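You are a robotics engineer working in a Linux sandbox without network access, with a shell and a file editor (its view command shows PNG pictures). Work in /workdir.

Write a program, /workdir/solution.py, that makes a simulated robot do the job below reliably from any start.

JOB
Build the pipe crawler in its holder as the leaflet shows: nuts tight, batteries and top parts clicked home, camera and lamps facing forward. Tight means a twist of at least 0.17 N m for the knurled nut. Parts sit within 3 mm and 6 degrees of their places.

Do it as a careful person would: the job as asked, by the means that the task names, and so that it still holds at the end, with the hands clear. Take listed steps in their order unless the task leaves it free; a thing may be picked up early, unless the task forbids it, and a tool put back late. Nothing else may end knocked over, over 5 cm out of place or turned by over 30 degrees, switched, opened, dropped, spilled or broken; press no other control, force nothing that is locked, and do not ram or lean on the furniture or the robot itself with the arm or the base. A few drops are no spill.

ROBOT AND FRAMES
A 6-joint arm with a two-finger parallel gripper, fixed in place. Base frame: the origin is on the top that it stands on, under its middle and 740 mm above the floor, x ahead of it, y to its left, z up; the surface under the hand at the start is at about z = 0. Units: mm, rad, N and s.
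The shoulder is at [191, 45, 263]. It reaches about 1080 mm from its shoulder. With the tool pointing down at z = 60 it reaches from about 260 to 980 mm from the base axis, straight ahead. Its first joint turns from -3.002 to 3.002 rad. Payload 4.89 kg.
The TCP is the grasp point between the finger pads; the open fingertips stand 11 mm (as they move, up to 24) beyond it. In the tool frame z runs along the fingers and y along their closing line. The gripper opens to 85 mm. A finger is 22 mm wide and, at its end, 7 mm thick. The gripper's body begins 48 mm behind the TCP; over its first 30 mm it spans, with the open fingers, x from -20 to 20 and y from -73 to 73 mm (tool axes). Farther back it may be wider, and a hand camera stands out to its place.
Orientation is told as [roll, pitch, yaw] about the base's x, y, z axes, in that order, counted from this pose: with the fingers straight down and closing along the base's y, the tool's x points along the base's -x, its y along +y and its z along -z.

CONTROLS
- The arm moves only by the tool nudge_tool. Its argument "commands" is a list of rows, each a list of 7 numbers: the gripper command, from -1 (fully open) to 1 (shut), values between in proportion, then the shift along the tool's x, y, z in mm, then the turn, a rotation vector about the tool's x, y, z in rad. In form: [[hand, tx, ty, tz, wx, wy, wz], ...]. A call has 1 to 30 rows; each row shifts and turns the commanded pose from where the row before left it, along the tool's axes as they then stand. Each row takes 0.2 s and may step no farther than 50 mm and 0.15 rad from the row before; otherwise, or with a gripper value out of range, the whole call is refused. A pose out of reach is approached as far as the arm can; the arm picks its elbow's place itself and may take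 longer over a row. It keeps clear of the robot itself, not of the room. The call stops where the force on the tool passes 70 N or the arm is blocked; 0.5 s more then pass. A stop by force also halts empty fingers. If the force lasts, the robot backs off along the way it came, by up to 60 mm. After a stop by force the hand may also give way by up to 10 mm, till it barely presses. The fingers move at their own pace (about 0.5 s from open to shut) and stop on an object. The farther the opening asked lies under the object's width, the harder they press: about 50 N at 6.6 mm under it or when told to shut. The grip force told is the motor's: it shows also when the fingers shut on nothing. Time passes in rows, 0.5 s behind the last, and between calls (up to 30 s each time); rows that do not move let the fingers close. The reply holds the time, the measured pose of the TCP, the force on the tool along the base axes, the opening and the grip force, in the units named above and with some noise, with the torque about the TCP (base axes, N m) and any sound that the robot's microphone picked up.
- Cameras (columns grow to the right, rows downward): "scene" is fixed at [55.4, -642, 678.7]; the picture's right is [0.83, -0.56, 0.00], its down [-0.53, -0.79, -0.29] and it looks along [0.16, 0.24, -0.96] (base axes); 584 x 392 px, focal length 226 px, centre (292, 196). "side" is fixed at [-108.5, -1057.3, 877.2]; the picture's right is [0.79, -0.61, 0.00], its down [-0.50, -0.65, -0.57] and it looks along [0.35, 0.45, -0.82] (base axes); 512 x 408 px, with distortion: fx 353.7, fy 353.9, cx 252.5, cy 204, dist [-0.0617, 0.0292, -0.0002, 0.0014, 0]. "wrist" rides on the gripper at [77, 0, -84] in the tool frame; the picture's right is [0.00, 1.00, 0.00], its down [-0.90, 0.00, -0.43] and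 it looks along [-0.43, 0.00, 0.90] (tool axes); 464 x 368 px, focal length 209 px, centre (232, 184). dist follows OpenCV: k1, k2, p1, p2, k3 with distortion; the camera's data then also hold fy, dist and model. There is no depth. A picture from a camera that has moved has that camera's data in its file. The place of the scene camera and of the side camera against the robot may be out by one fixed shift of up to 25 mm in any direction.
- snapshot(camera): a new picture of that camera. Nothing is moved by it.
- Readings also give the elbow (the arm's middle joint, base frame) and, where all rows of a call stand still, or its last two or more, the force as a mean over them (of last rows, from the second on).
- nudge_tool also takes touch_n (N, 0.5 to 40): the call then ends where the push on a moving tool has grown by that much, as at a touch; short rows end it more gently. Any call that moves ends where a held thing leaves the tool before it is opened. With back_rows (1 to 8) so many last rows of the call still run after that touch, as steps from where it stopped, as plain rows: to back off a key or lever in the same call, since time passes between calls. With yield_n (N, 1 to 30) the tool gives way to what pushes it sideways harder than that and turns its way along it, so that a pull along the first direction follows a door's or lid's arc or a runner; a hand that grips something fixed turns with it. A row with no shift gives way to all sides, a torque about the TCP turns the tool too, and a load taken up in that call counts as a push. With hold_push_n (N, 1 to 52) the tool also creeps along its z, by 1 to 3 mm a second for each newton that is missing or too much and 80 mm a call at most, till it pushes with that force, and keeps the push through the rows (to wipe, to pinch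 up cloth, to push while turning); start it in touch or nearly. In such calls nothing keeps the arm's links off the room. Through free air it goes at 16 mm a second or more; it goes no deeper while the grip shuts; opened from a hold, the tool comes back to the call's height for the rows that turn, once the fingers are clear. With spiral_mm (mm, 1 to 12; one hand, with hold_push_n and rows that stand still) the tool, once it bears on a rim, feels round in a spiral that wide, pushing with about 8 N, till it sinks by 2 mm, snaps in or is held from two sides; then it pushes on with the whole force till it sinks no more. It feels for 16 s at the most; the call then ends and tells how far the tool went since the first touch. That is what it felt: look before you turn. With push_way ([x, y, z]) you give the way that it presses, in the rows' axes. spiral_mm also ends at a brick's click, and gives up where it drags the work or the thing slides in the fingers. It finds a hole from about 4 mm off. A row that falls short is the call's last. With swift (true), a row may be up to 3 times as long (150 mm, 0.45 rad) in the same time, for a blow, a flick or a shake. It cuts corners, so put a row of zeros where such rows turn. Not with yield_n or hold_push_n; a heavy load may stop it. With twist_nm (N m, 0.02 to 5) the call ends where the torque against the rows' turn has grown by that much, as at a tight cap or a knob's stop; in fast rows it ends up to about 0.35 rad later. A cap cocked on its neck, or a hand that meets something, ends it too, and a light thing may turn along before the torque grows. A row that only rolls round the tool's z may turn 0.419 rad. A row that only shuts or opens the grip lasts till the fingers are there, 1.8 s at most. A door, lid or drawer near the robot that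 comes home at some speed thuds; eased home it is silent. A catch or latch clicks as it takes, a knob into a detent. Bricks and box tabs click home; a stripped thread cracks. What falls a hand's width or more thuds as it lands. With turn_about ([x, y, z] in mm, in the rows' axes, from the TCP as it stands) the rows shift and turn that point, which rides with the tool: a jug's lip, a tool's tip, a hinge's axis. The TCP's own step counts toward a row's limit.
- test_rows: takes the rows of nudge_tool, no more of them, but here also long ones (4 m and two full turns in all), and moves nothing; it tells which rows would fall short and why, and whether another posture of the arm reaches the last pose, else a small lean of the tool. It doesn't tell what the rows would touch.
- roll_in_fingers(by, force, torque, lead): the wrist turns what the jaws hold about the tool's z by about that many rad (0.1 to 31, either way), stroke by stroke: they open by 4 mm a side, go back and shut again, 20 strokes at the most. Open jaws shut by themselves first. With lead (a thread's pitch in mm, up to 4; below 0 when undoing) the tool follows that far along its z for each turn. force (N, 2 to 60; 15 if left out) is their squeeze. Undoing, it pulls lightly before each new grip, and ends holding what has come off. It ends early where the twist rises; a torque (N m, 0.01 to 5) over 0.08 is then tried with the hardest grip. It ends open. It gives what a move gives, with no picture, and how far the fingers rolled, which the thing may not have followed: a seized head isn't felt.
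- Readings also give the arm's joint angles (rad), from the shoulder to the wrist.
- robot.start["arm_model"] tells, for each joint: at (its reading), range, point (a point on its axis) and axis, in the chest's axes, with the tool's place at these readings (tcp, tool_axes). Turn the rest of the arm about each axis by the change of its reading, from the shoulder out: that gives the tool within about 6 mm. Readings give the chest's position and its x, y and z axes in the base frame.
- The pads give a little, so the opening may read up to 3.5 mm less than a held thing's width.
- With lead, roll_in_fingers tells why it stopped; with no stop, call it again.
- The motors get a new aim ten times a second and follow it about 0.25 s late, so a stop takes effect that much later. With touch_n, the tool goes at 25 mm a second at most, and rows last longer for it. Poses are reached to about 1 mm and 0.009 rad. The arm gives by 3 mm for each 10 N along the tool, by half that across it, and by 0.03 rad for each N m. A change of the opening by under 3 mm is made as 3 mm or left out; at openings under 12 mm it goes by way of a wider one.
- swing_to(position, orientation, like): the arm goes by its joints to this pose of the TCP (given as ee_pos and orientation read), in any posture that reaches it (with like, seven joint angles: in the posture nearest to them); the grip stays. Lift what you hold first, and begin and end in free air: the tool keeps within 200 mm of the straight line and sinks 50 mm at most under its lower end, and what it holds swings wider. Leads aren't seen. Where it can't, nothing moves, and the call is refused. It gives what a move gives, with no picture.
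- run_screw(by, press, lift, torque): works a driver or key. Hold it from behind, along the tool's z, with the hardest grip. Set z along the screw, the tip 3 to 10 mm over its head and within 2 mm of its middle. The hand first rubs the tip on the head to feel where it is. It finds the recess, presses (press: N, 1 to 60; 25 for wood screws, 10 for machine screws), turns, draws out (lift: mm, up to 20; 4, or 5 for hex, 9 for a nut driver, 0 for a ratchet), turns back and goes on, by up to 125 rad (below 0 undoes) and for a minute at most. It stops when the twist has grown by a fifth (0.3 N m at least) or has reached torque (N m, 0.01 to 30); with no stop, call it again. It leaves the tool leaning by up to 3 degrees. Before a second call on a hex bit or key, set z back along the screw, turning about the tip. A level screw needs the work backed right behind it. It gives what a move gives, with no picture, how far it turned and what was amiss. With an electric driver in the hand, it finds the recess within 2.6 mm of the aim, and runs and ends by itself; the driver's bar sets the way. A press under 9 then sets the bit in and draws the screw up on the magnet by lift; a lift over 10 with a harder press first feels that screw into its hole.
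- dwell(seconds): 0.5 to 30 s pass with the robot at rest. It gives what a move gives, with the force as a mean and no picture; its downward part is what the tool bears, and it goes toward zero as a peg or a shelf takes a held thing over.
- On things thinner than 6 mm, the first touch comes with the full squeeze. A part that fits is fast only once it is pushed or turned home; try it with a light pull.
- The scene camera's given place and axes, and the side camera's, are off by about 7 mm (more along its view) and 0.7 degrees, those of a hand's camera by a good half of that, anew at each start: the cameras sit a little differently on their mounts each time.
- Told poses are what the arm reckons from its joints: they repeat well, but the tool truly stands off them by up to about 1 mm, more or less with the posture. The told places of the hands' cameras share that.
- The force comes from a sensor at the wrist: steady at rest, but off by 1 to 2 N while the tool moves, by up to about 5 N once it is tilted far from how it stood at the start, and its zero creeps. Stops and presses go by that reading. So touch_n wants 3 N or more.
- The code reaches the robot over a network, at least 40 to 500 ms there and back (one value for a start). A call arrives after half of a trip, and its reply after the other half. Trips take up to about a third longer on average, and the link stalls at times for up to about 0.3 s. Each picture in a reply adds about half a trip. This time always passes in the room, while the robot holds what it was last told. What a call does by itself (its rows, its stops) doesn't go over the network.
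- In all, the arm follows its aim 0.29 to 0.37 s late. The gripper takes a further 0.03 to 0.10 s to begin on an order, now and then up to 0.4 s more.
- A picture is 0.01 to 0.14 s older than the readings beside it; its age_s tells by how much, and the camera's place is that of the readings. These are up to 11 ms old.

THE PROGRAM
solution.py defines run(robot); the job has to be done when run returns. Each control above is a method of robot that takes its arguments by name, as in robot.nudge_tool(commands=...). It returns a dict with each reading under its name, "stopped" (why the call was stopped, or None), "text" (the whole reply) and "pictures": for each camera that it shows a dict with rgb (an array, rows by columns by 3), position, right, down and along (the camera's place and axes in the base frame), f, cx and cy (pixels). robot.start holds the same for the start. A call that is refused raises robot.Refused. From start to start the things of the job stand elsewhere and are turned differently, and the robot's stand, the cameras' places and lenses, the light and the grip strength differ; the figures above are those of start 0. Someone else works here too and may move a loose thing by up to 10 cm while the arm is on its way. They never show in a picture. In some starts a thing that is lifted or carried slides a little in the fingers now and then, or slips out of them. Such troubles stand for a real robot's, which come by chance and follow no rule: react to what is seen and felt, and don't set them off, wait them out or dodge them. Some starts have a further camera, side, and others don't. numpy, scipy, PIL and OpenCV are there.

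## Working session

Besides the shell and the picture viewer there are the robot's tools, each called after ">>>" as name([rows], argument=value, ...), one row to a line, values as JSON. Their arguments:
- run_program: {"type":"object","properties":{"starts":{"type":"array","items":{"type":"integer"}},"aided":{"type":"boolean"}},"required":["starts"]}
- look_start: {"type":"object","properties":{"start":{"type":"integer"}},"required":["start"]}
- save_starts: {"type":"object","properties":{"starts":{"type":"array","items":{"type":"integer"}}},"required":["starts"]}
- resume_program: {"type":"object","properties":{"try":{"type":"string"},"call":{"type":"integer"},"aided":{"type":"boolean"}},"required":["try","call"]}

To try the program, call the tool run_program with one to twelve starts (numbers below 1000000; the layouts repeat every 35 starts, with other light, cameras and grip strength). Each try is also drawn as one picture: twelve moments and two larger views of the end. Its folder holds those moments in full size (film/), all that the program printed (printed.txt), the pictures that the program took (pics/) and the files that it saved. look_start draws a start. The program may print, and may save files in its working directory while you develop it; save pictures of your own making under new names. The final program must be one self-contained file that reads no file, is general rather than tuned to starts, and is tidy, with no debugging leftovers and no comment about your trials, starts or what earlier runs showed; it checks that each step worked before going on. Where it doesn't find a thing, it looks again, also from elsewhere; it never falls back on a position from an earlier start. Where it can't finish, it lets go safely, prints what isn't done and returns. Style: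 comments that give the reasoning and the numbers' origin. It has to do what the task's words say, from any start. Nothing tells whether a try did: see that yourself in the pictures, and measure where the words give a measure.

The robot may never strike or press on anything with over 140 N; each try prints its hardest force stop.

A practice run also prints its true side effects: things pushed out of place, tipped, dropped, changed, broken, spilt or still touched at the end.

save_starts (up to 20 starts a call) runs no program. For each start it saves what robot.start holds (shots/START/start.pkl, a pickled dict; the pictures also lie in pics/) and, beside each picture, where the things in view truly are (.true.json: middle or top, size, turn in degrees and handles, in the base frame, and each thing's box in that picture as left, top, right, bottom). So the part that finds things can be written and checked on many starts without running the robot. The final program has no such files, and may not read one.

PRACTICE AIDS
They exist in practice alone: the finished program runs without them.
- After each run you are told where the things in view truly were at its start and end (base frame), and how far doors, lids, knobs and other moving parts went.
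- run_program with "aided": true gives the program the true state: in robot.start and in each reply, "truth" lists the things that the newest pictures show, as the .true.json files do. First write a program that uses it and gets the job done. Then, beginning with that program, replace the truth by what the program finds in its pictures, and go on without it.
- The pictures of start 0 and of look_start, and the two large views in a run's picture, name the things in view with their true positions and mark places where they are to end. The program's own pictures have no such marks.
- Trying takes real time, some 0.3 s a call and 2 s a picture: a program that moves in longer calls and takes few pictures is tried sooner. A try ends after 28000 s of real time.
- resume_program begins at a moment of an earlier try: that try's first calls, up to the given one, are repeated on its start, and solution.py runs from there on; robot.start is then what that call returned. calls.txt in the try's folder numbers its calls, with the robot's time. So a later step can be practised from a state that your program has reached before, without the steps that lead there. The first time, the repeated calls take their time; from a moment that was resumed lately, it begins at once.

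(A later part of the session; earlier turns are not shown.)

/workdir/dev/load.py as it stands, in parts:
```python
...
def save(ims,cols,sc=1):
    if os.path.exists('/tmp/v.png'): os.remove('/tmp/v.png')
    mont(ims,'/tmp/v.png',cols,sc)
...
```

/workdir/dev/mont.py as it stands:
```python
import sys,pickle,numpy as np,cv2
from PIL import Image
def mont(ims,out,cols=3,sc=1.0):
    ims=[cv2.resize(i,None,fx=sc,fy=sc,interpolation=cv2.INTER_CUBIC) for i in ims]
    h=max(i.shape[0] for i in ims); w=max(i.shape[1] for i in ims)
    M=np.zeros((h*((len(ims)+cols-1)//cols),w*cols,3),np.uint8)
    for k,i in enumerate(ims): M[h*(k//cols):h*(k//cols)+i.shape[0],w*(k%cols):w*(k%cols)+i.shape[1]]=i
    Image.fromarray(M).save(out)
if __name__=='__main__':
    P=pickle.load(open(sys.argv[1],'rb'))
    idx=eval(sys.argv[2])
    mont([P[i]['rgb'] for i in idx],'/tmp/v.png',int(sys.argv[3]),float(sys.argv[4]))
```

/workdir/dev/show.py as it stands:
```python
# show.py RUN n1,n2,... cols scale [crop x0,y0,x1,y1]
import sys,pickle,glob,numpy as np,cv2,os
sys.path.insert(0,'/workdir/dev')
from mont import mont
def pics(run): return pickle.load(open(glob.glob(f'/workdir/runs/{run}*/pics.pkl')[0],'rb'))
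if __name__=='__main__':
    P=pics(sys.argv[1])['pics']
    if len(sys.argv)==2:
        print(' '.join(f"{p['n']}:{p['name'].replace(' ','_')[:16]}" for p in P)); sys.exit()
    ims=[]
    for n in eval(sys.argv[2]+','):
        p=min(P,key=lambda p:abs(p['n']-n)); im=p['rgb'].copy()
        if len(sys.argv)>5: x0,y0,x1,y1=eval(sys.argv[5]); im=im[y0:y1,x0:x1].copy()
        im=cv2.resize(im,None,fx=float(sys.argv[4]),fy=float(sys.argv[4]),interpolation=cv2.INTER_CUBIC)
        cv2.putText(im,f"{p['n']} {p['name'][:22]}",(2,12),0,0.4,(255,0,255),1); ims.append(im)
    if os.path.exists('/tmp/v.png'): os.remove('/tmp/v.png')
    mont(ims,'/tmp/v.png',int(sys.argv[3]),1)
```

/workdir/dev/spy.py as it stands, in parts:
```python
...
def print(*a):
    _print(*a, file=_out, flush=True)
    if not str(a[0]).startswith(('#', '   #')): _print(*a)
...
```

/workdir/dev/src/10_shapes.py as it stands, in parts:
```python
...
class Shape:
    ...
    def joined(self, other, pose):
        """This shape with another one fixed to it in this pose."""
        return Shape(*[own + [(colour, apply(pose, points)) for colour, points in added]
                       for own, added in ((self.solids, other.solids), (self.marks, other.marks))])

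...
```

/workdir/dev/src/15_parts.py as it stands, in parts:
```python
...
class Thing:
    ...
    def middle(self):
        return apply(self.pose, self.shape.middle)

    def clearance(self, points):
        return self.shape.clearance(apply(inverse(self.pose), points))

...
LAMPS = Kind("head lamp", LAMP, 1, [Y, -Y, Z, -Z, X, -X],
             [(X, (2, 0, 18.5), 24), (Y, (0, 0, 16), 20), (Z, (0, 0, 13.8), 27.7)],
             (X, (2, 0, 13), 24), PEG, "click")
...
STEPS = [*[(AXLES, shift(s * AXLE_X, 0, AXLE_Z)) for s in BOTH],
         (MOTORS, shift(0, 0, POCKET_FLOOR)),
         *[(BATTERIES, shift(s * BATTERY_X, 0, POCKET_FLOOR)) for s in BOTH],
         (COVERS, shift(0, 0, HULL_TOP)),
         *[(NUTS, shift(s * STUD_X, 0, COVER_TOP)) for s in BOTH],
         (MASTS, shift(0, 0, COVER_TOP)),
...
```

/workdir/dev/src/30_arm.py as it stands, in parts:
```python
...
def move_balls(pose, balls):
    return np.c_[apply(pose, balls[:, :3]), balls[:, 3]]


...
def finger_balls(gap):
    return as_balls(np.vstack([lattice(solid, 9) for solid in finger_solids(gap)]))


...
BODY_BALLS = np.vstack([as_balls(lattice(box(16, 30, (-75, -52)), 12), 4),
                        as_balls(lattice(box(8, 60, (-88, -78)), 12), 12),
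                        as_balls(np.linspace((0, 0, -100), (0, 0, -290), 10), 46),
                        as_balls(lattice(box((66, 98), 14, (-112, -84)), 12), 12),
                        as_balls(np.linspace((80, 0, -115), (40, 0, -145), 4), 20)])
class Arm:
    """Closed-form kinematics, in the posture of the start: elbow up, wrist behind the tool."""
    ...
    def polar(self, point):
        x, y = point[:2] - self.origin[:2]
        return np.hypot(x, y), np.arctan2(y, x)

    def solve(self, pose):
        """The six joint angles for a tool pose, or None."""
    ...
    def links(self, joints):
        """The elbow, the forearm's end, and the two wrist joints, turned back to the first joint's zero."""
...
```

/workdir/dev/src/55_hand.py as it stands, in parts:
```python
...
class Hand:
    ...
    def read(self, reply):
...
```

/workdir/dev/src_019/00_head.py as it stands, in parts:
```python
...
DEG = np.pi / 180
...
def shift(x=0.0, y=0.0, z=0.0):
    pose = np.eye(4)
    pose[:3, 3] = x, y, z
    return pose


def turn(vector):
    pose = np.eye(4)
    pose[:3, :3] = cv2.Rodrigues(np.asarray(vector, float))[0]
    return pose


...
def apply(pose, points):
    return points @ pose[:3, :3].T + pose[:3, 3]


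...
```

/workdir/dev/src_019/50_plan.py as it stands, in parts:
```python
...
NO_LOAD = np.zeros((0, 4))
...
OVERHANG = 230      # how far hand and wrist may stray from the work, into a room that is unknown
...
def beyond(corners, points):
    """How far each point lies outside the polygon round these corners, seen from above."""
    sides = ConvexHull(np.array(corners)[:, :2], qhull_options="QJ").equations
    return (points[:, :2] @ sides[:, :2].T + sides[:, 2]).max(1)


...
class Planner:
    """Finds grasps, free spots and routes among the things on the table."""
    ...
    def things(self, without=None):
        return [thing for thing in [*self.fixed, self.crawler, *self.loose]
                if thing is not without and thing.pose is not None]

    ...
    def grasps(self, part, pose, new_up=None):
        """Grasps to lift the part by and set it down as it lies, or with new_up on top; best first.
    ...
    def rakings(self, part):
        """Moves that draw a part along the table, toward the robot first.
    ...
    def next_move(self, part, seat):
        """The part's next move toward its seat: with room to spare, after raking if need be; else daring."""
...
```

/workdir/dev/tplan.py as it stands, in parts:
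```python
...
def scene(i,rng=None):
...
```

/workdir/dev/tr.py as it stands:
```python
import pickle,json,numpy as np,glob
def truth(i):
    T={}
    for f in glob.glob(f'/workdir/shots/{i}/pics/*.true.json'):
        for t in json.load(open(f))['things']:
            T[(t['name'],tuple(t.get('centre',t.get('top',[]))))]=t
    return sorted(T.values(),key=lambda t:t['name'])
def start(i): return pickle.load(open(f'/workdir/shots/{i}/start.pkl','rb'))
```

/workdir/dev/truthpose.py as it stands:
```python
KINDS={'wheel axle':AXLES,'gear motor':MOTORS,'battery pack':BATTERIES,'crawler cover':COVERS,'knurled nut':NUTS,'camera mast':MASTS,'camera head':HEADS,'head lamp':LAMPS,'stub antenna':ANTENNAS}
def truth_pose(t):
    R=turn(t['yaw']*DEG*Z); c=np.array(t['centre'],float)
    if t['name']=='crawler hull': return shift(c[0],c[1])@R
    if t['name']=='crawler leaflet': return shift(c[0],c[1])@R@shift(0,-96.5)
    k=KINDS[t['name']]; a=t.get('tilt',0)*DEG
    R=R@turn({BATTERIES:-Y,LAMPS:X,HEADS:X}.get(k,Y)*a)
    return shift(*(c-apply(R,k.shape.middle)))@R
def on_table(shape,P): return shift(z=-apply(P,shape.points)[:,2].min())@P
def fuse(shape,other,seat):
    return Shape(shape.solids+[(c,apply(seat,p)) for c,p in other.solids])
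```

```bash
cd /workdir/dev; ./py <<'EOF'
exec(open('tplan.py').read().split("if __name__")[0])
rng=np.random.default_rng(3)
for i in range(0,13,2):
    P,s=scene(i,rng)
lamps=[p for p in P.loose if p.kind is LAMPS]
for l in lamps: print(P.arm.polar(l.middle), l.pose)
part=max(lamps,key=lambda l:P.arm.polar(l.middle)[0])
P.loose=[part]
for kind,seat in STEPS[:-1]: P.crawler.shape=P.crawler.shape.joined(kind.shape,seat)
pickle.dump((part.pose,),open('/tmp/lamp12.pkl','wb'))
import collections
why=collections.Counter()
def room(self, joints, gap, load=NO_LOAD, without=None):
    pose = self.arm.pose(joints)
    long_links, wrist = self.arm.balls(joints)
    body = move_balls(pose, BODY_BALLS)
    front = np.vstack([body, wrist])
    bulk = np.vstack([front, long_links[6:]])
    balls = np.vstack([bulk, move_balls(pose, np.vstack([finger_balls(round(gap)), load]))])
    v=[clearance(balls, self.things(without)), (bulk[:, 2] - bulk[:, 3]).min(),
               (cdist(body[:, :3], long_links[:, :3]) - body[:, 3:] - long_links[:, 3]).min(),
               OVERHANG - (beyond(self.on_table + self.visited, front) + front[:, 3]).max()]
    if min(v)<10: why[int(np.argmin(v))]+=1; L.append((np.round(v,1),joints.round(2)))
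    return min(v)
L=[]
Planner.room=room
print(P.next_move(part,STEPS[-1][1])); print(why)
for x in L[:30]: print(x)
for P.daring in (False,True):
    print(P.daring,len(list(P.grasps(part,part.pose))),len(list(P.grasps(part,part.pose,Z))),len(list(P.rakings(part))))
print(beyond([P.arm.origin,*P.on_table],part.middle[None]))
EOF
```

```text
(np.float64(786.7712755305699), np.float64(-0.5980847550430933)) [[  -0.98   -0.      0.22  708.95]
 [   0.22   -0.      0.98 -456.95]
 [   0.      1.      0.     10.  ]
 [   0.      0.      0.      1.  ]]
(np.float64(1052.9930863970571), np.float64(-0.4754547395382911)) [[   0.26   -0.      0.97  982.11]
 [   0.97    0.     -0.26 -480.33]
 [   0.      1.      0.     10.  ]
 [   0.      0.      0.      1.  ]]
None
Counter({1: 54, 0: 41})
(array([-16.6,  -4.2,  68.4, 231. ]), array([-0.68,  1.59,  0.34,  2.75,  1.26, -0.28]))
(array([-16.6,  -4.2,  68.4, 231. ]), array([-0.68,  1.59,  0.34,  2.75,  1.26, -0.28]))
(array([-19.2, -24.2,  66.6, 237.2]), array([-0.68,  1.62,  0.37,  2.93,  1.22, -0.25]))
(array([-19.2, -24.2,  66.6, 237.2]), array([-0.68,  1.62,  0.37,  2.93,  1.22, -0.25]))
(array([ -6.4,  12.6,  69.7, 224.1]), array([-0.67,  1.62,  0.2 ,  2.51,  1.31, -0.31]))
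(array([ -6.4,  12.6,  69.7, 224.1]), array([-0.67,  1.62,  0.2 ,  2.51,  1.31, -0.31]))
(array([-16.6,  13.4,  68.4, 213.4]), array([-0.68,  1.59,  0.34,  2.75,  1.26,  2.86]))
(array([-16.6,  13.4,  68.4, 213.4]), array([-0.68,  1.59,  0.34,  2.75,  1.26,  2.86]))
(array([-16.2, -62.4,  61.4, 242.4]), array([-0.69,  1.69,  0.32,  3.07,  1.19, -0.21]))
(array([-16.2, -62.4,  61.4, 242.4]), array([-0.69,  1.69,  0.32,  3.07,  1.19, -0.21]))
(array([-19.2, -24.2,  66.6, 227. ]), array([-0.68,  1.62,  0.37,  2.93,  1.22,  2.9 ]))
(array([-19.2, -24.2,  66.6, 227. ]), array([-0.68,  1.62,  0.37,  2.93,  1.22,  2.9 ]))
(array([ -6.4,  49.6,  69.7, 199.7]), array([-0.67,  1.62,  0.2 ,  2.51,  1.31,  2.84]))
(array([ -6.4,  49.6,  69.7, 199.7]), array([-0.67,  1.62,  0.2 ,  2.51,  1.31,  2.84]))
(array([-16.2, -62.4,  61.4, 240.3]), array([-0.69,  1.69,  0.32,  3.07,  1.19,  2.94]))
(array([-16.2, -62.4,  61.4, 240.3]), array([-0.69,  1.69,  0.32,  3.07,  1.19,  2.94]))
(array([  -8.5, -100.6,   59. ,  246.8]), array([-0.7 ,  1.84,  0.09,  3.12,  1.16, -0.16]))
(array([  -8.5, -100.6,   59. ,  246.8]), array([-0.7 ,  1.84,  0.09,  3.12,  1.16, -0.16]))
(array([  -8.5, -100.6,   59. ,  246.8]), array([-0.7 ,  1.84,  0.09,  3.12,  1.16,  2.98]))
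(array([  -8.5, -100.6,   59. ,  246.8]), array([-0.7 ,  1.84,  0.09,  3.12,  1.16,  2.98]))
(array([-16.6,  -4.2,  68.4, 231. ]), array([-0.68,  1.59,  0.34,  2.75,  1.26, -0.28]))
(array([-16.6,  -4.2,  68.4, 231. ]), array([-0.68,  1.59,  0.34,  2.75,  1.26, -0.28]))
(array([-16.6,  -4.2,  68.4, 231. ]), array([-0.68,  1.59,  0.34,  2.75,  1.26, -0.28]))
(array([-19.2, -24.2,  66.6, 237.2]), array([-0.68,  1.62,  0.37,  2.93,  1.22, -0.25]))
(array([-19.2, -24.2,  66.6, 237.2]), array([-0.68,  1.62,  0.37,  2.93,  1.22, -0.25]))
(array([-19.2, -24.2,  66.6, 237.2]), array([-0.68,  1.62,  0.37,  2.93,  1.22, -0.25]))
(array([ -6.4,  12.6,  69.7, 224.1]), array([-0.67,  1.62,  0.2 ,  2.51,  1.31, -0.31]))
(array([ -6.4,  12.6,  69.7, 224.1]), array([-0.67,  1.62,  0.2 ,  2.51,  1.31, -0.31]))
(array([ -6.4,  12.6,  69.7, 224.1]), array([-0.67,  1.62,  0.2 ,  2.51,  1.31, -0.31]))
(array([-16.6,  13.4,  68.4, 213.4]), array([-0.68,  1.59,  0.34,  2.75,  1.26,  2.86]))
False 0 0 0
True 0 0 0
[0.]
```

```bash
cd /workdir/dev; ls ../runs | tail -60 | tr '\n' ' '
```

```text
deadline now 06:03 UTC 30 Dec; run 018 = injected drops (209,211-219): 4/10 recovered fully
dev/tumble.py = drop parts on the table & recover (run 019; t*_kind.pkl datasets)
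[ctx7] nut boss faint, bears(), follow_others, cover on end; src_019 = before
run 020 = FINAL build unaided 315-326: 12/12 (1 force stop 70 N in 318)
015_start162 015_start164 015_start172 015_start173 015_start174 016_start185 016_start186 016_start187 016_start188 016_start189 016_start190 016_start191 016_start192 016_start193 016_start194 016_start195 016_start196 017_start197 017_start198 017_start199 017_start200 017_start201 017_start202 017_start203 017_start204 017_start205 017_start206 017_start207 017_start208 018_start209 018_start211 018_start212 018_start213 018_start214 018_start215 018_start216 018_start217 018_start218 018_start219 019_start220 019_start221 019_start222 019_start223 019_start224 019_start225 020_start315 020_start316 020_start317 020_start318 020_start319 020_start320 020_start321 020_start322 020_start323 020_start324 020_start325 020_start326 021_start318 022_start318 023_start204 
```

```bash
cd /workdir/dev; ./py <<'EOF'
exec(open('tplan.py').read().split("if __name__")[0])
P,s=scene(12)
print(P.crawler.pose, [ (t.pose[:3,3]) for t in P.fixed])
for p in P.loose: print(p.kind.name, np.round(P.arm.polar(p.middle),2), p.middle)
lamps=[p for p in P.loose if p.kind is LAMPS]
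part=max(lamps,key=lambda l:P.arm.polar(l.middle)[0])
P.loose=[part]
for kind,seat in STEPS[:-1]: P.crawler.shape=P.crawler.shape.joined(kind.shape,seat)
p0=part.pose.copy(); c=part.middle*(1,1,0)
import time
for yaw in range(0,360,20):
    part.pose=shift(*c)@turn(yaw*DEG*Z)@shift(*-c)@p0
    t=time.time(); m=P.next_move(part,STEPS[-1][1])
    print(yaw, m and ('rake' if m.raked else 'lift', P.daring), round(time.time()-t,1))
q=np.array([-0.68,  1.59,  0.34,  2.75,  1.26, -0.28])
long_links, wrist = P.arm.balls(q)
for t in P.things(part):
    print(t.shape.radius, clearance(wrist,[t]), clearance(long_links[6:],[t]), clearance(move_balls(P.arm.pose(q),BODY_BALLS),[t]))
EOF
```

```text
[[   0.71    0.71    0.    629.  ]
 [  -0.71    0.71    0.   -247.  ]
 [   0.      0.      1.      0.  ]
 [   0.      0.      0.      1.  ]] [array([0., 0., 0.])]
battery pack [670.88  -0.6 ] [ 612. -381.   12.]
battery pack [425.06  -0.35] [ 459. -146.   12.]
camera head [805.27  -0.84] [ 598. -599.   16.]
camera mast [998.16  -0.56] [ 905.   -531.     11.67]
cover [814.17  -0.25] [ 848.  -204.    17.4]
gear motor [594.84  -0.19] [ 644.  -112.    18.5]
head lamp [786.77  -0.6 ] [ 710. -443.   10.]
head lamp [1052.99   -0.48] [ 996. -482.   10.]
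knurled nut [972.49  -0.77] [ 756.  -679.     7.6]
knurled nut [870.66  -0.49] [ 830.  -406.     7.6]
antenna [789.55  -0.51] [ 748.   -387.      8.71]
wheel axle [535.61  -0.61] [ 498. -308.   33.]
wheel axle [252.2  -0. ] [312.  -1.  33.]
0 None 0.6
20 None 0.6
40 None 0.6
60 None 0.6
80 None 0.6
100 None 0.6
120 None 0.6
140 None 0.6
160 None 0.6
180 None 0.5
200 None 0.6
220 None 0.6
240 None 0.6
260 None 0.6
280 None 0.7
300 ('lift', True) 1.7
320 None 0.8
340 None 0.6
641.6722294131171 40.0 40.0 40.0
138.88844444373288 -12.752252319005322 40.0 40.0
```

```bash
cd /workdir/runs; grep -l "leant" */log.txt; grep -h -B6 -A4 "leant" 017_start204/log.txt | cut -c1-420; echo; grep -h -B6 -A4 "leant" 014_start114/log.txt | cut -c1-420; ls 023_start204; cat 023_start204/printed.txt | cut -c1-600 | head -40
```

```text
014_start114/log.txt
017_start204/log.txt
#274 t=1072 take move  gap 27.9 of 27.6  r 918  
#276 t=1075 carry  err [-0.   0.5  0.1] 1deg tilt 101/101 z 95 
#282 t=1094 locate camera mast [0.74, 0.74] True err [ 0.7 -0.1 -0.4] 1deg tilt 101/101 z 12 
   #284 clasp gap 27.9 lean 35 force 60.7
#285 t=1104 take move  gap 27.9 of 27.6  r 746  
#288 t=1114 carry  err [-0.4  0.5 -0.1] 1deg tilt 0/1 z 95 
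   #290 nudg {touch_: 4} d=[-0.5 -0.1 11.1] F=[5.1, 0.7, 0.5] gap=27.9 the forearm leant on something, up to 81 N | hardest press of base, trunk or arm so far: 80 N | stops so far: 1 | stopped in row 12: the arm was blocked (forearm on something outside)
#294 t=1132 locate camera mast [0.54, 0.52] True err [ 1.2 -0.2 -0.4] 1deg tilt 0/0 z 24 
   #296 clasp gap 18.0 lean 0 force 61.1
#297 t=1142 take seat  gap 18.0 of 17.2  r 727  
#299 t=1144 measure_crawler [-0.2 -0.   0.2] [-0.   0.  -0.4] 

   #263 nudg {touch_: 4} d=[ 0.3 -0.6  3.9] F=[1.2, 0.2, 0.9] gap=18.0 stopped in row 11: TOUCH
   #264 nudg {hold_p: 50, spiral: 3} d=[ 0.5 -0.  -2.4] F=[0.5, 0.3, 1.8] gap=18.0 went: [0.0, 0.4, -6.5] | heard: snap | stopped in row 5: SANK
#268 t=1035 locate camera head [0.73, 0.73] True err [-0.3 -0.9  0.1] 1deg tilt 90/90 z 16 
#271 t=1045 take move  gap 45.0 of 44.8 lean 0 r 702  
#278 t=1061 locate camera head [0.78, 0.78] True err [-0.3 -0.5 -0. ] 0deg tilt 90/90 z 16 
#281 t=1072 take move  gap 45.0 of 44.8 lean 49 r 742  
   #284 nudg {touch_: 4} d=[-1.1  0.2 13.5] F=[-0.1, -0.7, -1.4] gap=45.0 the forearm leant on something, up to 82 N | hardest press of base, trunk or arm so far: 81 N | stops so far: 1 | stopped in row 11: the arm was blocked (forearm on something outside)
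#288 t=1092 locate camera head [0.79, 0.77] True err [-0.1  0.3 -0.2] 1deg tilt 0/0 z 20 
#291 t=1102 take seat  gap 31.9 of 32 lean 0 r 776  
#293 t=1105 measure_seat [0.1 0.9 0.1] [-0.   0.   0.1] 
   #295 nudg {touch_: 4} d=[0.2 0.6 6.7] F=[1.3, 0.3, 1.3] gap=31.9 hardest press of base, trunk or arm so far: 81 N | stops so far: 1 | stopped in row 9: TOUCH
calls.txt
film
film.png
pics
printed.txt
solution.py
start t: 1123.3 | ee_pos: [559.9, -509.8, 33.3] | orientation: [0.002, 1.152, -3.142] | contact_force: [5.1, 0.7, 0.5] | moment: [-0.14, 0.56, -0.05] | finger_gap: 27.9 | finger_force: 60.6 | the forearm leant on something, up to 81 N | hardest press of base, trunk or arm so far: 80 N | stops so far: 1 | stopped in row 12: the arm was blocked (forearm on something outside); the commanded pose is now the measured one [-1.304, 1.093, 0.0, 1.787, 3.419, 0.494, 2.168] [167.0, -362.2, 459.2]
```

```bash
cd /workdir/dev; cat spy.py; cat probe_head.py; ls ../runs/016_start187
```

```text
# ======================= dev only
import pickle, time, traceback
np.set_printoptions(suppress=True, precision=2, linewidth=200)
_out = open('log.txt', 'w'); _print = print
def print(*a):
    _print(*a, file=_out, flush=True)
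    if not str(a[0]).startswith(('#', '   #')): _print(*a)
LOG = []; CTX = {'b': None, 'tag': [], 'last': None, 'seen': []}
TXT = 300
def terr(kind, pose, T=None):
    T = T or CTX['last']
    if pose is None: return 'None'
    m = apply(pose, kind.shape.middle)
    ts = [t for t in T or [] if KINDS.get(t['name']) is kind]
    if not ts: return f'at {m.round()} up {pose[2, :3].round(2)}'
    t = min(ts, key=lambda t: np.linalg.norm(t['centre'] - m)); d = m - t['centre']; tilt = np.arccos(pose[2, 2].clip(-1, 1)) / DEG
    a = kind.askew(pose, truth_pose(t)) / DEG if kind is not NUTS else tilt - t['tilt']
    return f"err {d.round(1)} {a:.0f}deg tilt {tilt:.0f}/{t['tilt']} z {t['centre'][2]:.0f}" + ' !!' * bool(np.linalg.norm(d) > 3.5)
class Spy:
    def __init__(s, r): s.r = r; s.start = r.start; s.Refused = r.Refused; s.n = 0
    def __getattr__(s, name):
        def call(**k):
            o = getattr(s.r, name)(**k); s.n += 1; b = CTX['b']; tag = '/'.join(CTX['tag'])
            if name == 'snapshot':
                CTX['last'] = o.get('truth'); CTX['seen'] += o.get('truth') or []
                p = dict(o['pictures'][k['camera']]); p.update(name=tag, n=s.n, gap=b.hand.gap, ee=b.hand.pose, truth=o.get('truth'), err=b.camera_error, crawler=b.crawler.pose,
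                    seated=len(b.fitted), loose=[(x.kind.name, x.pose) for x in b.plan.loose], fixed=[x.pose for x in b.plan.fixed], cam=k['camera']); LOG.append(p)
            elif name != 'test_rows':
                opts = {a[:6]: v for a, v in k.items() if a != 'commands'}
                lines = [l for l in o['text'].split('\n') if not l.startswith('joints allow') and l.split(':')[0] not in ('t', 'ee_pos', 'orientation', 'contact_force', 'moment', 'finger_gap', 'finger_force', 'joint angles', 'elbow', 'chest position', 'chest axes', 'mean force', 'truth')]
                txt = ' | '.join(lines).replace('the force on the tool changed by as much as was asked', 'TOUCH').replace("; the commanded pose now lies on the row's line, as far along as the tool got", '').replace('; the commanded pose is now the measured one', '').replace('it sank and bears again, or is held from two sides', 'SANK').replace('the tool went since the first touch', 'went')
                quiet = 'set_down' in tag and 'TOUCH' in txt and k.get('touch_n') == 4 and 'heard' not in txt
                if not quiet and ((opts and 'touch_n' not in k) or o['stopped'] or 'heard' in txt):
                    e = CTX.get('end'); d = (np.array(o['ee_pos']) - e[:3, 3]) if e is not None else np.full(3, 99)
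                    print(f"   #{s.n} {name[:4]} {opts} d={(d if abs(d).max() < 60 else np.array(o['ee_pos'])).round(1)} F={o['contact_force']} gap={o['finger_gap']} {txt[:TXT]}".replace("'", ''))
            return o
        return call
def say(*a): b = CTX['b']; print(f"#{b.robot.n} t={b.hand.reply['t']:.0f}", *a)
def traced(name, show=None, cls=None):
    cls = cls or Builder; old = getattr(cls, name)
    def new(self, *a, **k):
        CTX['tag'].append(name + ''.join(' ' + x.kind.name for x in a if isinstance(x, Part))); before = CTX['b'].crawler.pose; t0 = time.process_time()
        try: out = old(self, *a, **k)
        finally: CTX['tag'].pop()
        if show: say(name, *show(self, out, before, *a), f'cpu {time.process_time() - t0:.0f}' * (time.process_time() - t0 > 3))
        return out
    setattr(cls, name, new)
def dpose(a, b):
    E = inverse(a) @ b; return f"{E[:3, 3].round(1)} {(turn_vector(E) / DEG).round(1)}"
def run(robot, inner=run):
    t0 = time.process_time(); init = Builder.__init__
    def hooked(self, r): CTX['b'] = self; init(self, r)
    Builder.__init__ = hooked
    try: inner(Spy(robot))
    except Exception: print(traceback.format_exc()[-1500:])
    verdict()
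    print('cpu', round(time.process_time() - t0), 'pics', len(LOG))
    pickle.dump(dict(start=robot.start, pics=LOG), open('pics.pkl', 'wb'))
_best = Search.best
def _logged(self, shape, *a, **k):
    m = _best(self, shape, *a, **k); CTX.setdefault('scores', []).append(m); return m
Search.best = _logged
def verdict():
    T = {}
    for t in CTX['seen'][-400:]:
        T[t.get('id') or (t['name'], tuple(np.round(np.array(t['centre']) / 20)))] = t
    ts = [t for p in LOG[-3:] for t in p['truth'] or []]
    hull = [t for t in CTX['seen'] if t['name'] == 'crawler hull']
    if not hull: return
    H, out = truth_pose(hull[-1]), []
    for kind, seat in STEPS:
        c = [t for t in ts if KINDS.get(t['name']) is kind]
        if not c: continue
        m = apply(H @ seat, kind.shape.middle); t = min(c, key=lambda t: np.linalg.norm(t['centre'] - m)); d = (t['centre'] - m) @ H[:3, :3]
        yaw = min(abs(wrap((t['yaw'] - hull[-1]['yaw']) * DEG + 2 * np.pi * k / len(kind.twins))) for k in range(len(kind.twins))) / DEG
        out.append(f"{kind.name.split()[-1]} {np.hypot(*d[:2]):.1f}/{d[2]:.1f}/{t.get('tilt', 0) * (kind is not AXLES)}/{yaw * (kind is not NUTS):.0f}")
    _print('verdict xy/z/tilt/yaw', 'hull z', hull[-1]['centre'][2], *out, file=_out, flush=True)
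def scores(n): out = [round(float(m.score), 2) for m in CTX.get('scores', [])[-n:]]; CTX['scores'] = []; return out
def hull_err(s):
    t = [t for t in CTX['seen'] if t['name'] == 'crawler hull']
    return dpose(truth_pose(t[-1]), s.crawler.pose) if t else s.crawler.pose[:3, 3]
traced('find_hull', lambda s, o, c: (scores(9), hull_err(s)))
traced('find_surroundings', lambda s, o, c: (scores(9), [apply(inverse(s.crawler.pose), t.pose[:3, 3])[:2].round() for t in s.plan.fixed[1:]]))
traced('calibrate', lambda s, o, c, *a: (dpose(np.eye(4), s.camera_error), 'hull', hull_err(s)))
def _named(s, o, c, v, parts):
    if not parts: return ()
    sc = {m.pose.tobytes(): m.score for m in CTX['scores'] if m.pose is not None}; CTX['scores'] = []
    errs = [(p, terr(p.kind, p.pose, CTX['seen'])) for p in parts]
    return len(v), *[f"{p.kind.name.split()[-1]} {sc.get(p.pose.tobytes(), 0) if p.pose is not None else 0:.2f}" + f' ({e})' * ('!!' in e or e == 'None') for p, e in errs]
traced('name_parts', _named)
traced('locate', lambda s, o, c, p, l: (p.kind.name, scores(2), o, terr(p.kind, p.pose)))
traced('study', lambda s, o, c, p, place, r: (p.kind.name, place.round(), scores(5), terr(p.kind, o.pose)))
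traced('find', lambda s, o, c, p: (p.kind.name, terr(p.kind, p.pose), p.middle.round()))
traced('take', lambda s, o, c, m: ('move' if m.seat is None else 'seat', 'LODGED' * m.lodged, 'gap', s.hand.gap, 'of', m.grasp.width, 'play %.0f' % m.grasp.play * bool(m.grasp.play > 0), 'r %.0f' % s.arm.polar(m.source[:3, 3])[0], 'DARING' * s.plan.daring))
def _carry(s, o, c, p, m):
    d = distance(o.grasp.tool, m.grasp.tool); held = s.hand.pose @ inverse(o.grasp.tool); e = terr(p.kind, held)
    return ('SLID %.0f' % d if d else '', e)
traced('carry', _carry); traced('set_down'); traced('fit_in'); traced('inspect'); traced('recover', lambda *a: ())
traced('measure_crawler', lambda s, o, c, *a: (dpose(c, s.crawler.pose),)); traced('rake', lambda *a: ())
def _seat(s, o, c, k, pose, views, others):
    t = Thing(k.shape, pose); q = fit(t, views, IN_SEAT, others); return k.name, len(views), f'{q:.2f}', o, dpose(pose, t.pose), terr(k, pose)
traced('in_seat', _seat)
_clasp = Hand.clasp
def _clasp2(self):
    out = _clasp(self); print(f'   #{self.robot.n} clasp gap {self.gap} lean {np.arccos(-self.pose[2, 2].clip(-1, 1)) / DEG:.0f} force {self.reply["finger_force"]}'); return out
Hand.clasp = _clasp2
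_touch = Hand.touch
def _touch2(self, pose):
    CTX['end'] = shift(z=SLIDE / 2 if any('fit_in' in t for t in CTX['tag']) else SLIDE + 2) @ pose; return _touch(self, pose)
Hand.touch = _touch2

def brief(o):
    keep = [l for l in o['text'].split('\n') if l.split(':')[0] not in ('joint angles', 'elbow', 'chest position', 'chest axes', 'truth') and not l.startswith('joints allow')]
    return ' | '.join(keep)[:520]
def truth(robot, name):
    o = robot.snapshot(camera='wrist')
    return [(t['centre'], t.get('tilt'), t.get('yaw'), t.get('turn')) for t in o['truth'] if t['name'] in name]
calls.txt
film.png
log.txt
pics.pkl
printed.txt
solution.py
```

```bash
cd /workdir/runs; head -5 016_start187/calls.txt | cut -c1-300; sed -n 100,104p 016_start187/calls.txt | cut -c1-300; grep -n -E "lamp" 016_start187/log.txt | cut -c1-200; tail -40 016_start187/log.txt | cut -c1-220; ls 020_start315 020_start315/pics | head -20
```

```text
1 2.5 s nudge_tool
2 5.1 s nudge_tool
3 5.2 s snapshot
4 7.8 s nudge_tool
5 8.0 s snapshot
100 259.7 s nudge_tool
101 262.4 s nudge_tool
102 262.6 s snapshot
103 267.8 s nudge_tool
104 269.0 s nudge_tool
4:#34 t=60 name_parts 8 axle 0.75 axle 0.72 motor 0.70 pack 0.82 pack 0.80 cover 0.83 nut 0.79 nut 0.77 mast 0.62 head 0.76 antenna 0.82 lamp 0.75 lamp 0.74 cpu 24
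107:#297 t=1110 locate head lamp [0.79, 0.79] True err [ 1.5 -0.7 -0.2] 1deg tilt 90/90 z 10 
110:#307 t=1140 locate head lamp [0.78, 0.76] True err [ 1.5 -0.4 -0.2] 0deg tilt 0/0 z 14 
116:#319 t=1170 locate head lamp [0.79, 0.8] True err [ 1.6 -0.5  0. ] 1deg tilt 90/90 z 10 
119:#329 t=1199 locate head lamp [0.8, 0.8] True err [ 2.  -0.5 -0.1] 1deg tilt 90/90 z 10 
122:#339 t=1228 locate head lamp [0.77, 0.75] True err [ 1.6 -1.6 -0.2] 1deg tilt 0/0 z 14 
138:#355 t=1275 in_seat head lamp 3 0.68 True [ 0.1 -0.4 -1.1] [-1.   0.6  0.9] err [ 1.7 -0.1  0.9] 0deg tilt 0/0 z 85 
139:#355 t=1275 in_seat head lamp 3 0.64 True [-0.5  0.  -0.8] [-0.4  2.  -3.7] err [ 2.  -0.2  1.1] 2deg tilt 0/0 z 85 
141:verdict xy/z/tilt/yaw hull z 52.0 axle 0.8/0.0/0/0 axle 0.8/0.0/0/0 motor 0.0/0.5/0/0 pack 0.8/0.4/0/0 pack 0.7/0.4/0/0 cover 1.4/-0.4/0/0 nut 0.7/-1.6/0/0 nut 0.4/-1.6/0/0 mast 1.4/-0.7/0/0 head 
#288 t=1084 take seat  gap 22.1 of 21.8  r 502  
#290 t=1086 measure_crawler [-0.2  0.3  0.1] [-0.   0.   0.1] 
   #292 nudg {touch_: 4} d=[-0.2 -0.7  0.4] F=[0.0, -0.4, 1.4] gap=22.1 stopped in row 13: TOUCH
   #293 nudg {hold_p: 50, spiral: 3} d=[-0.9  0.7 -4.6] F=[0.1, -0.3, 5.2] gap=22.1 went: [-0.6, 1.5, -4.7] | heard: snap | stopped in row 5: SANK
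#297 t=1110 locate head lamp [0.79, 0.79] True err [ 1.5 -0.7 -0.2] 1deg tilt 90/90 z 10 
   #299 clasp gap 24.1 lean 28 force 55.7
#300 t=1120 take move  gap 24.1 of 24  r 791  
#307 t=1140 locate head lamp [0.78, 0.76] True err [ 1.5 -0.4 -0.2] 0deg tilt 0/0 z 14 
   #309 clasp gap 24.1 lean 0 force 55.5
#310 t=1149 take seat  gap 24.1 of 24  r 601  
#312 t=1152 measure_crawler [-0.6 -1.1 -0.1] [-0.  -0.  -0.4] 
   #314 nudg {touch_: 4} d=[0.  0.8 3.7] F=[-0.4, 0.0, -0.1] gap=24.1 stopped in row 11: TOUCH
   #315 nudg {hold_p: 50, spiral: 3} d=[ 0.   1.3 -2.5] F=[0.0, 0.0, 4.2] gap=24.1 went: [0.2, 0.7, -6.2] | heard: snap | stopped in row 5: SANK
#319 t=1170 locate head lamp [0.79, 0.8] True err [ 1.6 -0.5  0. ] 1deg tilt 90/90 z 10 
   #321 clasp gap 33.3 lean 42 force 56.0
#322 t=1180 take move  gap 33.3 of 27.7 play 8 r 1061 DARING 
#329 t=1199 locate head lamp [0.8, 0.8] True err [ 2.  -0.5 -0.1] 1deg tilt 90/90 z 10 
   #331 clasp gap 24.1 lean 28 force 55.6
#332 t=1209 take move  gap 24.1 of 24  r 779  
#339 t=1228 locate head lamp [0.77, 0.75] True err [ 1.6 -1.6 -0.2] 1deg tilt 0/0 z 14 
   #341 clasp gap 24.1 lean 0 force 55.5
#342 t=1238 take seat  gap 24.1 of 24  r 602  
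#344 t=1242 measure_crawler [ 0.2 -0.  -0.1] [-0.  -0.  -0.1] 
   #346 nudg {touch_: 4} d=[-0.2  0.1  4.4] F=[-1.0, 0.0, 0.5] gap=24.1 stopped in row 10: TOUCH
   #347 nudg {hold_p: 50, spiral: 3} d=[ 1.8  2.  -1.8] F=[-0.5, 1.1, 3.8] gap=24.1 went: [1.7, 1.8, -1.1] | heard: snap | stopped in row 5: SANK
#355 t=1275 measure_crawler [ 0.6  1.2 -0.3] [ 0.  -0.   0.8] 
#355 t=1275 in_seat wheel axle 3 0.73 True [ 0.6 -0.3 -1.7] [-1.2  0.3  1. ] err [ 0.6  0.5 -0.1] 0deg tilt 0/0 z 38 
#355 t=1275 in_seat wheel axle 3 0.69 True [ 1.2 -0.  -1.5] [-0.2 -0.1  0.2] err [1.9 0.3 0.1] 0deg tilt 0/0 z 38 
#355 t=1275 in_seat cover 3 0.86 True [ 0.  -0.5 -0.4] [-0.9  0.   0. ] err [ 2.2 -0.7  0.4] 0deg tilt 0/0 z 61 
#355 t=1275 in_seat knurled nut 3 0.87 True [ 1.3 -0.9 -1. ] [-1.3 -1.3 -0.7] err [1.1 1.1 1.5] 0deg tilt 0/0 z 78 
#355 t=1275 in_seat knurled nut 3 0.88 True [ 0.6 -0.4 -1. ] [-0.4  1.7 -1.5] err [1.1 0.5 1.7] 0deg tilt 0/0 z 78 
#355 t=1275 in_seat camera mast 3 0.65 False [0.8 1.1 4.2] [ 1.9 -2.3  1. ] err [ 2.  -0.7  0.7] 0deg tilt 0/0 z 95 
the camera mast may have shifted in its seat
#355 t=1275 in_seat camera head 3 0.76 True [-0.  -0.  -0.5] [-0.3  0.9  0.7] err [ 1.6 -0.5  1. ] 0deg tilt 0/0 z 131 
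#355 t=1275 in_seat antenna 3 0.76 True [-1.2 -0.  -0.5] [-0.4  0.6  0.5] err [ 2.3 -0.9  0.6] 1deg tilt 0/0 z 99 
#355 t=1275 in_seat head lamp 3 0.68 True [ 0.1 -0.4 -1.1] [-1.   0.6  0.9] err [ 1.7 -0.1  0.9] 0deg tilt 0/0 z 85 
#355 t=1275 in_seat head lamp 3 0.64 True [-0.5  0.  -0.8] [-0.4  2.  -3.7] err [ 2.  -0.2  1.1] 2deg tilt 0/0 z 85 
the crawler is built
verdict xy/z/tilt/yaw hull z 52.0 axle 0.8/0.0/0/0 axle 0.8/0.0/0/0 motor 0.0/0.5/0/0 pack 0.8/0.4/0/0 pack 0.7/0.4/0/0 cover 1.4/-0.4/0/0 nut 0.7/-1.6/0/0 nut 0.4/-1.6/0/0 mast 1.4/-0.7/0/0 head 1.0/-1.0/0/0 antenna 1.8
cpu 63 pics 70
020_start315:
calls.txt
film
film.png
pics
printed.txt
solution.py

020_start315/pics:
000_scene.json
000_scene.png
000_side.json
000_side.png
000_wrist.json
000_wrist.png
004_wrist.json
004_wrist.png
006_wrist.json
006_wrist.png
009_wrist.json
```

```bash
cd /workdir/runs; ls 014_start114 023_start204/pics 023_start204/film; grep -n "#27[0-9]\|#28[0-9]" 014_start114/log.txt | cut -c1-250; cd ../dev; ./py <<'EOF'
exec(open('load.py').read())
D=pickle.load(open('/workdir/runs/014_start114/pics.pkl','rb'))
arm=Arm(D['start'])
for p in D['pics']:
    if 270<p['n']<292:
        print(p['n'],p['name'],p['ee'][:3,3],p['ee'][:3,2],arm.solve(p['ee']), [(a,b[:3,3],b[:3,0]) for a,b in p['loose'] if 'head' in a and 'camera' in a])
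print(arm.origin,arm.upper,arm.fore,arm.offset,arm.link,arm.tool)
print(D['start']['arm_model'])
EOF
```

```text
014_start114:
calls.txt
film.png
log.txt
printed.txt
solution.py

023_start204/film:
00_0s.png
01_25s.png
02_67s.png
03_128s.png
04_176s.png
05_259s.png
06_332s.png
07_458s.png
08_574s.png
09_744s.png
10_1119s.png
11_1124s.png

023_start204/pics:
340_scene.json
340_scene.png
341_side.json
341_side.png
77:#271 t=1045 take move  gap 45.0 of 44.8 lean 0 r 702  
78:#278 t=1061 locate camera head [0.78, 0.78] True err [-0.3 -0.5 -0. ] 0deg tilt 90/90 z 16 
79:#281 t=1072 take move  gap 45.0 of 44.8 lean 49 r 742  
80:   #284 nudg {touch_: 4} d=[-1.1  0.2 13.5] F=[-0.1, -0.7, -1.4] gap=45.0 the forearm leant on something, up to 82 N | hardest press of base, trunk or arm so far: 81 N | stops so far: 1 | stopped in row 11: the arm was blocked (forearm on somethin
81:#288 t=1092 locate camera head [0.79, 0.77] True err [-0.1  0.3 -0.2] 1deg tilt 0/0 z 20 Traceback (most recent call last):
  File "<stdin>", line 2, in <module>
FileNotFoundError: [Errno 2] No such file or directory: '/workdir/runs/014_start114/pics.pkl'
```

```bash
cd /workdir/dev; ./py <<'EOF'
exec(open('load.py').read())
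import json
s=start(29); arm=Arm(s)
q=np.array([-1.304,1.093,1.787,3.419,0.494,2.168])
print(arm.origin,arm.upper,arm.fore,arm.offset,arm.link,arm.tool)
T=shift(*arm.origin)@turn(q[0]*Z)
L=[apply(T,x) for x in arm.links(q)]; print(L, arm.pose(q))
ims=[]
for n in ('340_scene','341_side'):
    im=cv2.imread(f'/workdir/runs/023_start204/pics/{n}.png')[...,::-1]; j=json.load(open(f'/workdir/runs/023_start204/pics/{n}.json'))
    print({k:v for k,v in j.items() if k not in('truth',)})
    def pr(p):
        d=p-np.array(j['position']); z=d@j['along']; return np.array([j['cx']+j['f']*(d@j['right'])/z, j['cy']+j['f']*(d@j['down'])/z])
    c=pr(L[2]); sc=5; h=75
    big=cv2.resize(cv2.copyMakeBorder(im,h,h,h,h,0)[int(c[1]):int(c[1])+2*h,int(c[0]):int(c[0])+2*h],None,fx=sc,fy=sc,interpolation=cv2.INTER_CUBIC)
    for p,col in zip(L[1:]+[L[1]*(1,1,0),L[2]*(1,1,0)],[(255,0,0),(0,255,0),(0,0,255),(255,0,255),(0,255,255)]):
        x=(pr(p)-c.astype(int)+h)*sc; cv2.circle(big,tuple(x.astype(int)),4,col,-1)
    ims.append(big)
save(ims,2)
EOF
```

```text
[ 59.9  -0.1 263. ] 425.0674719369773 392.07876805308234 133.94238000000004 99.95669 242.0889
[array([ 159.42, -364.21,  458.46]), array([ 186.15, -462.02,   79.72]), array([ 315.35, -426.71,   79.72]), array([ 337.97, -509.46,  131.02])] [[   0.41   -0.      0.91  559.11]
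 [  -0.     -1.     -0.   -510.1 ]
 [   0.91   -0.     -0.41   32.51]
 [   0.      0.      0.      1.  ]]
{'position': [392.4, -637.1, 680.8], 'right': [0.8635, 0.5043, 0.0], 'down': [0.45, -0.7707, -0.4511], 'along': [-0.2275, 0.3896, -0.8925], 'f': 200.7, 'cx': 292.0, 'cy': 196.0, 'age_s': 0.096}
{'position': [342.8, 418.7, 748.4], 'right': [-0.9478, -0.3188, 0.0], 'down': [-0.2236, 0.6648, -0.7128], 'along': [0.2272, -0.6756, -0.7013], 'f': 401.2, 'cx': 252.5, 'cy': 204.0, 'fy': 401.4, 'dist': [-0.0617, 0.0292, -0.0002, 0.0014, 0], 'model': 'radial', 'age_s': 0.093}
```

View /tmp/v.png

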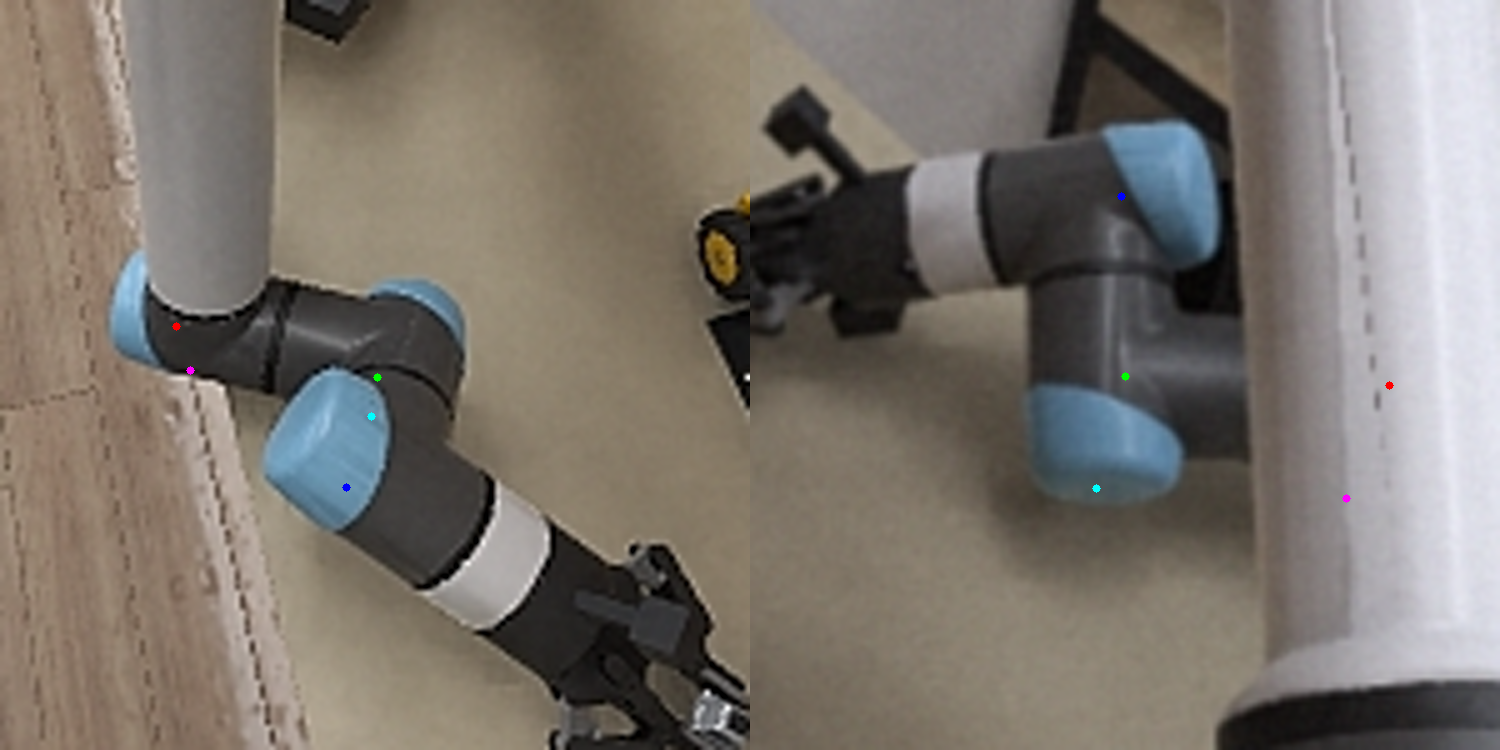

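```bash
cd /workdir/dev; ./py <<'EOF'
exec(open('load.py').read())
ims=[cv2.resize(cv2.imread(f)[...,::-1],(1024,int(1024*h/w)),interpolation=cv2.INTER_CUBIC) for f,w,h in (('/workdir/runs/023_start204/pics/340_scene.png',584,392),('/workdir/runs/023_start204/pics/341_side.png',584,392))]
save(ims,1)
EOF
cp /tmp/v.png /tmp/v1.png; ls /workdir/runs/014_start114 /workdir/shots/9/pics /workdir/shots/29/pics
```

```text
/workdir/runs/014_start114:
calls.txt
film.png
log.txt
printed.txt
solution.py

/workdir/shots/29/pics:
000_scene.json
000_scene.png
000_scene.true.json
000_side.json
000_side.png
000_side.true.json
000_wrist.json
000_wrist.png
000_wrist.true.json

/workdir/shots/9/pics:
000_scene.json
000_scene.png
000_scene.true.json
000_side.json
000_side.png
000_side.true.json
000_wrist.json
000_wrist.png
000_wrist.true.json
```

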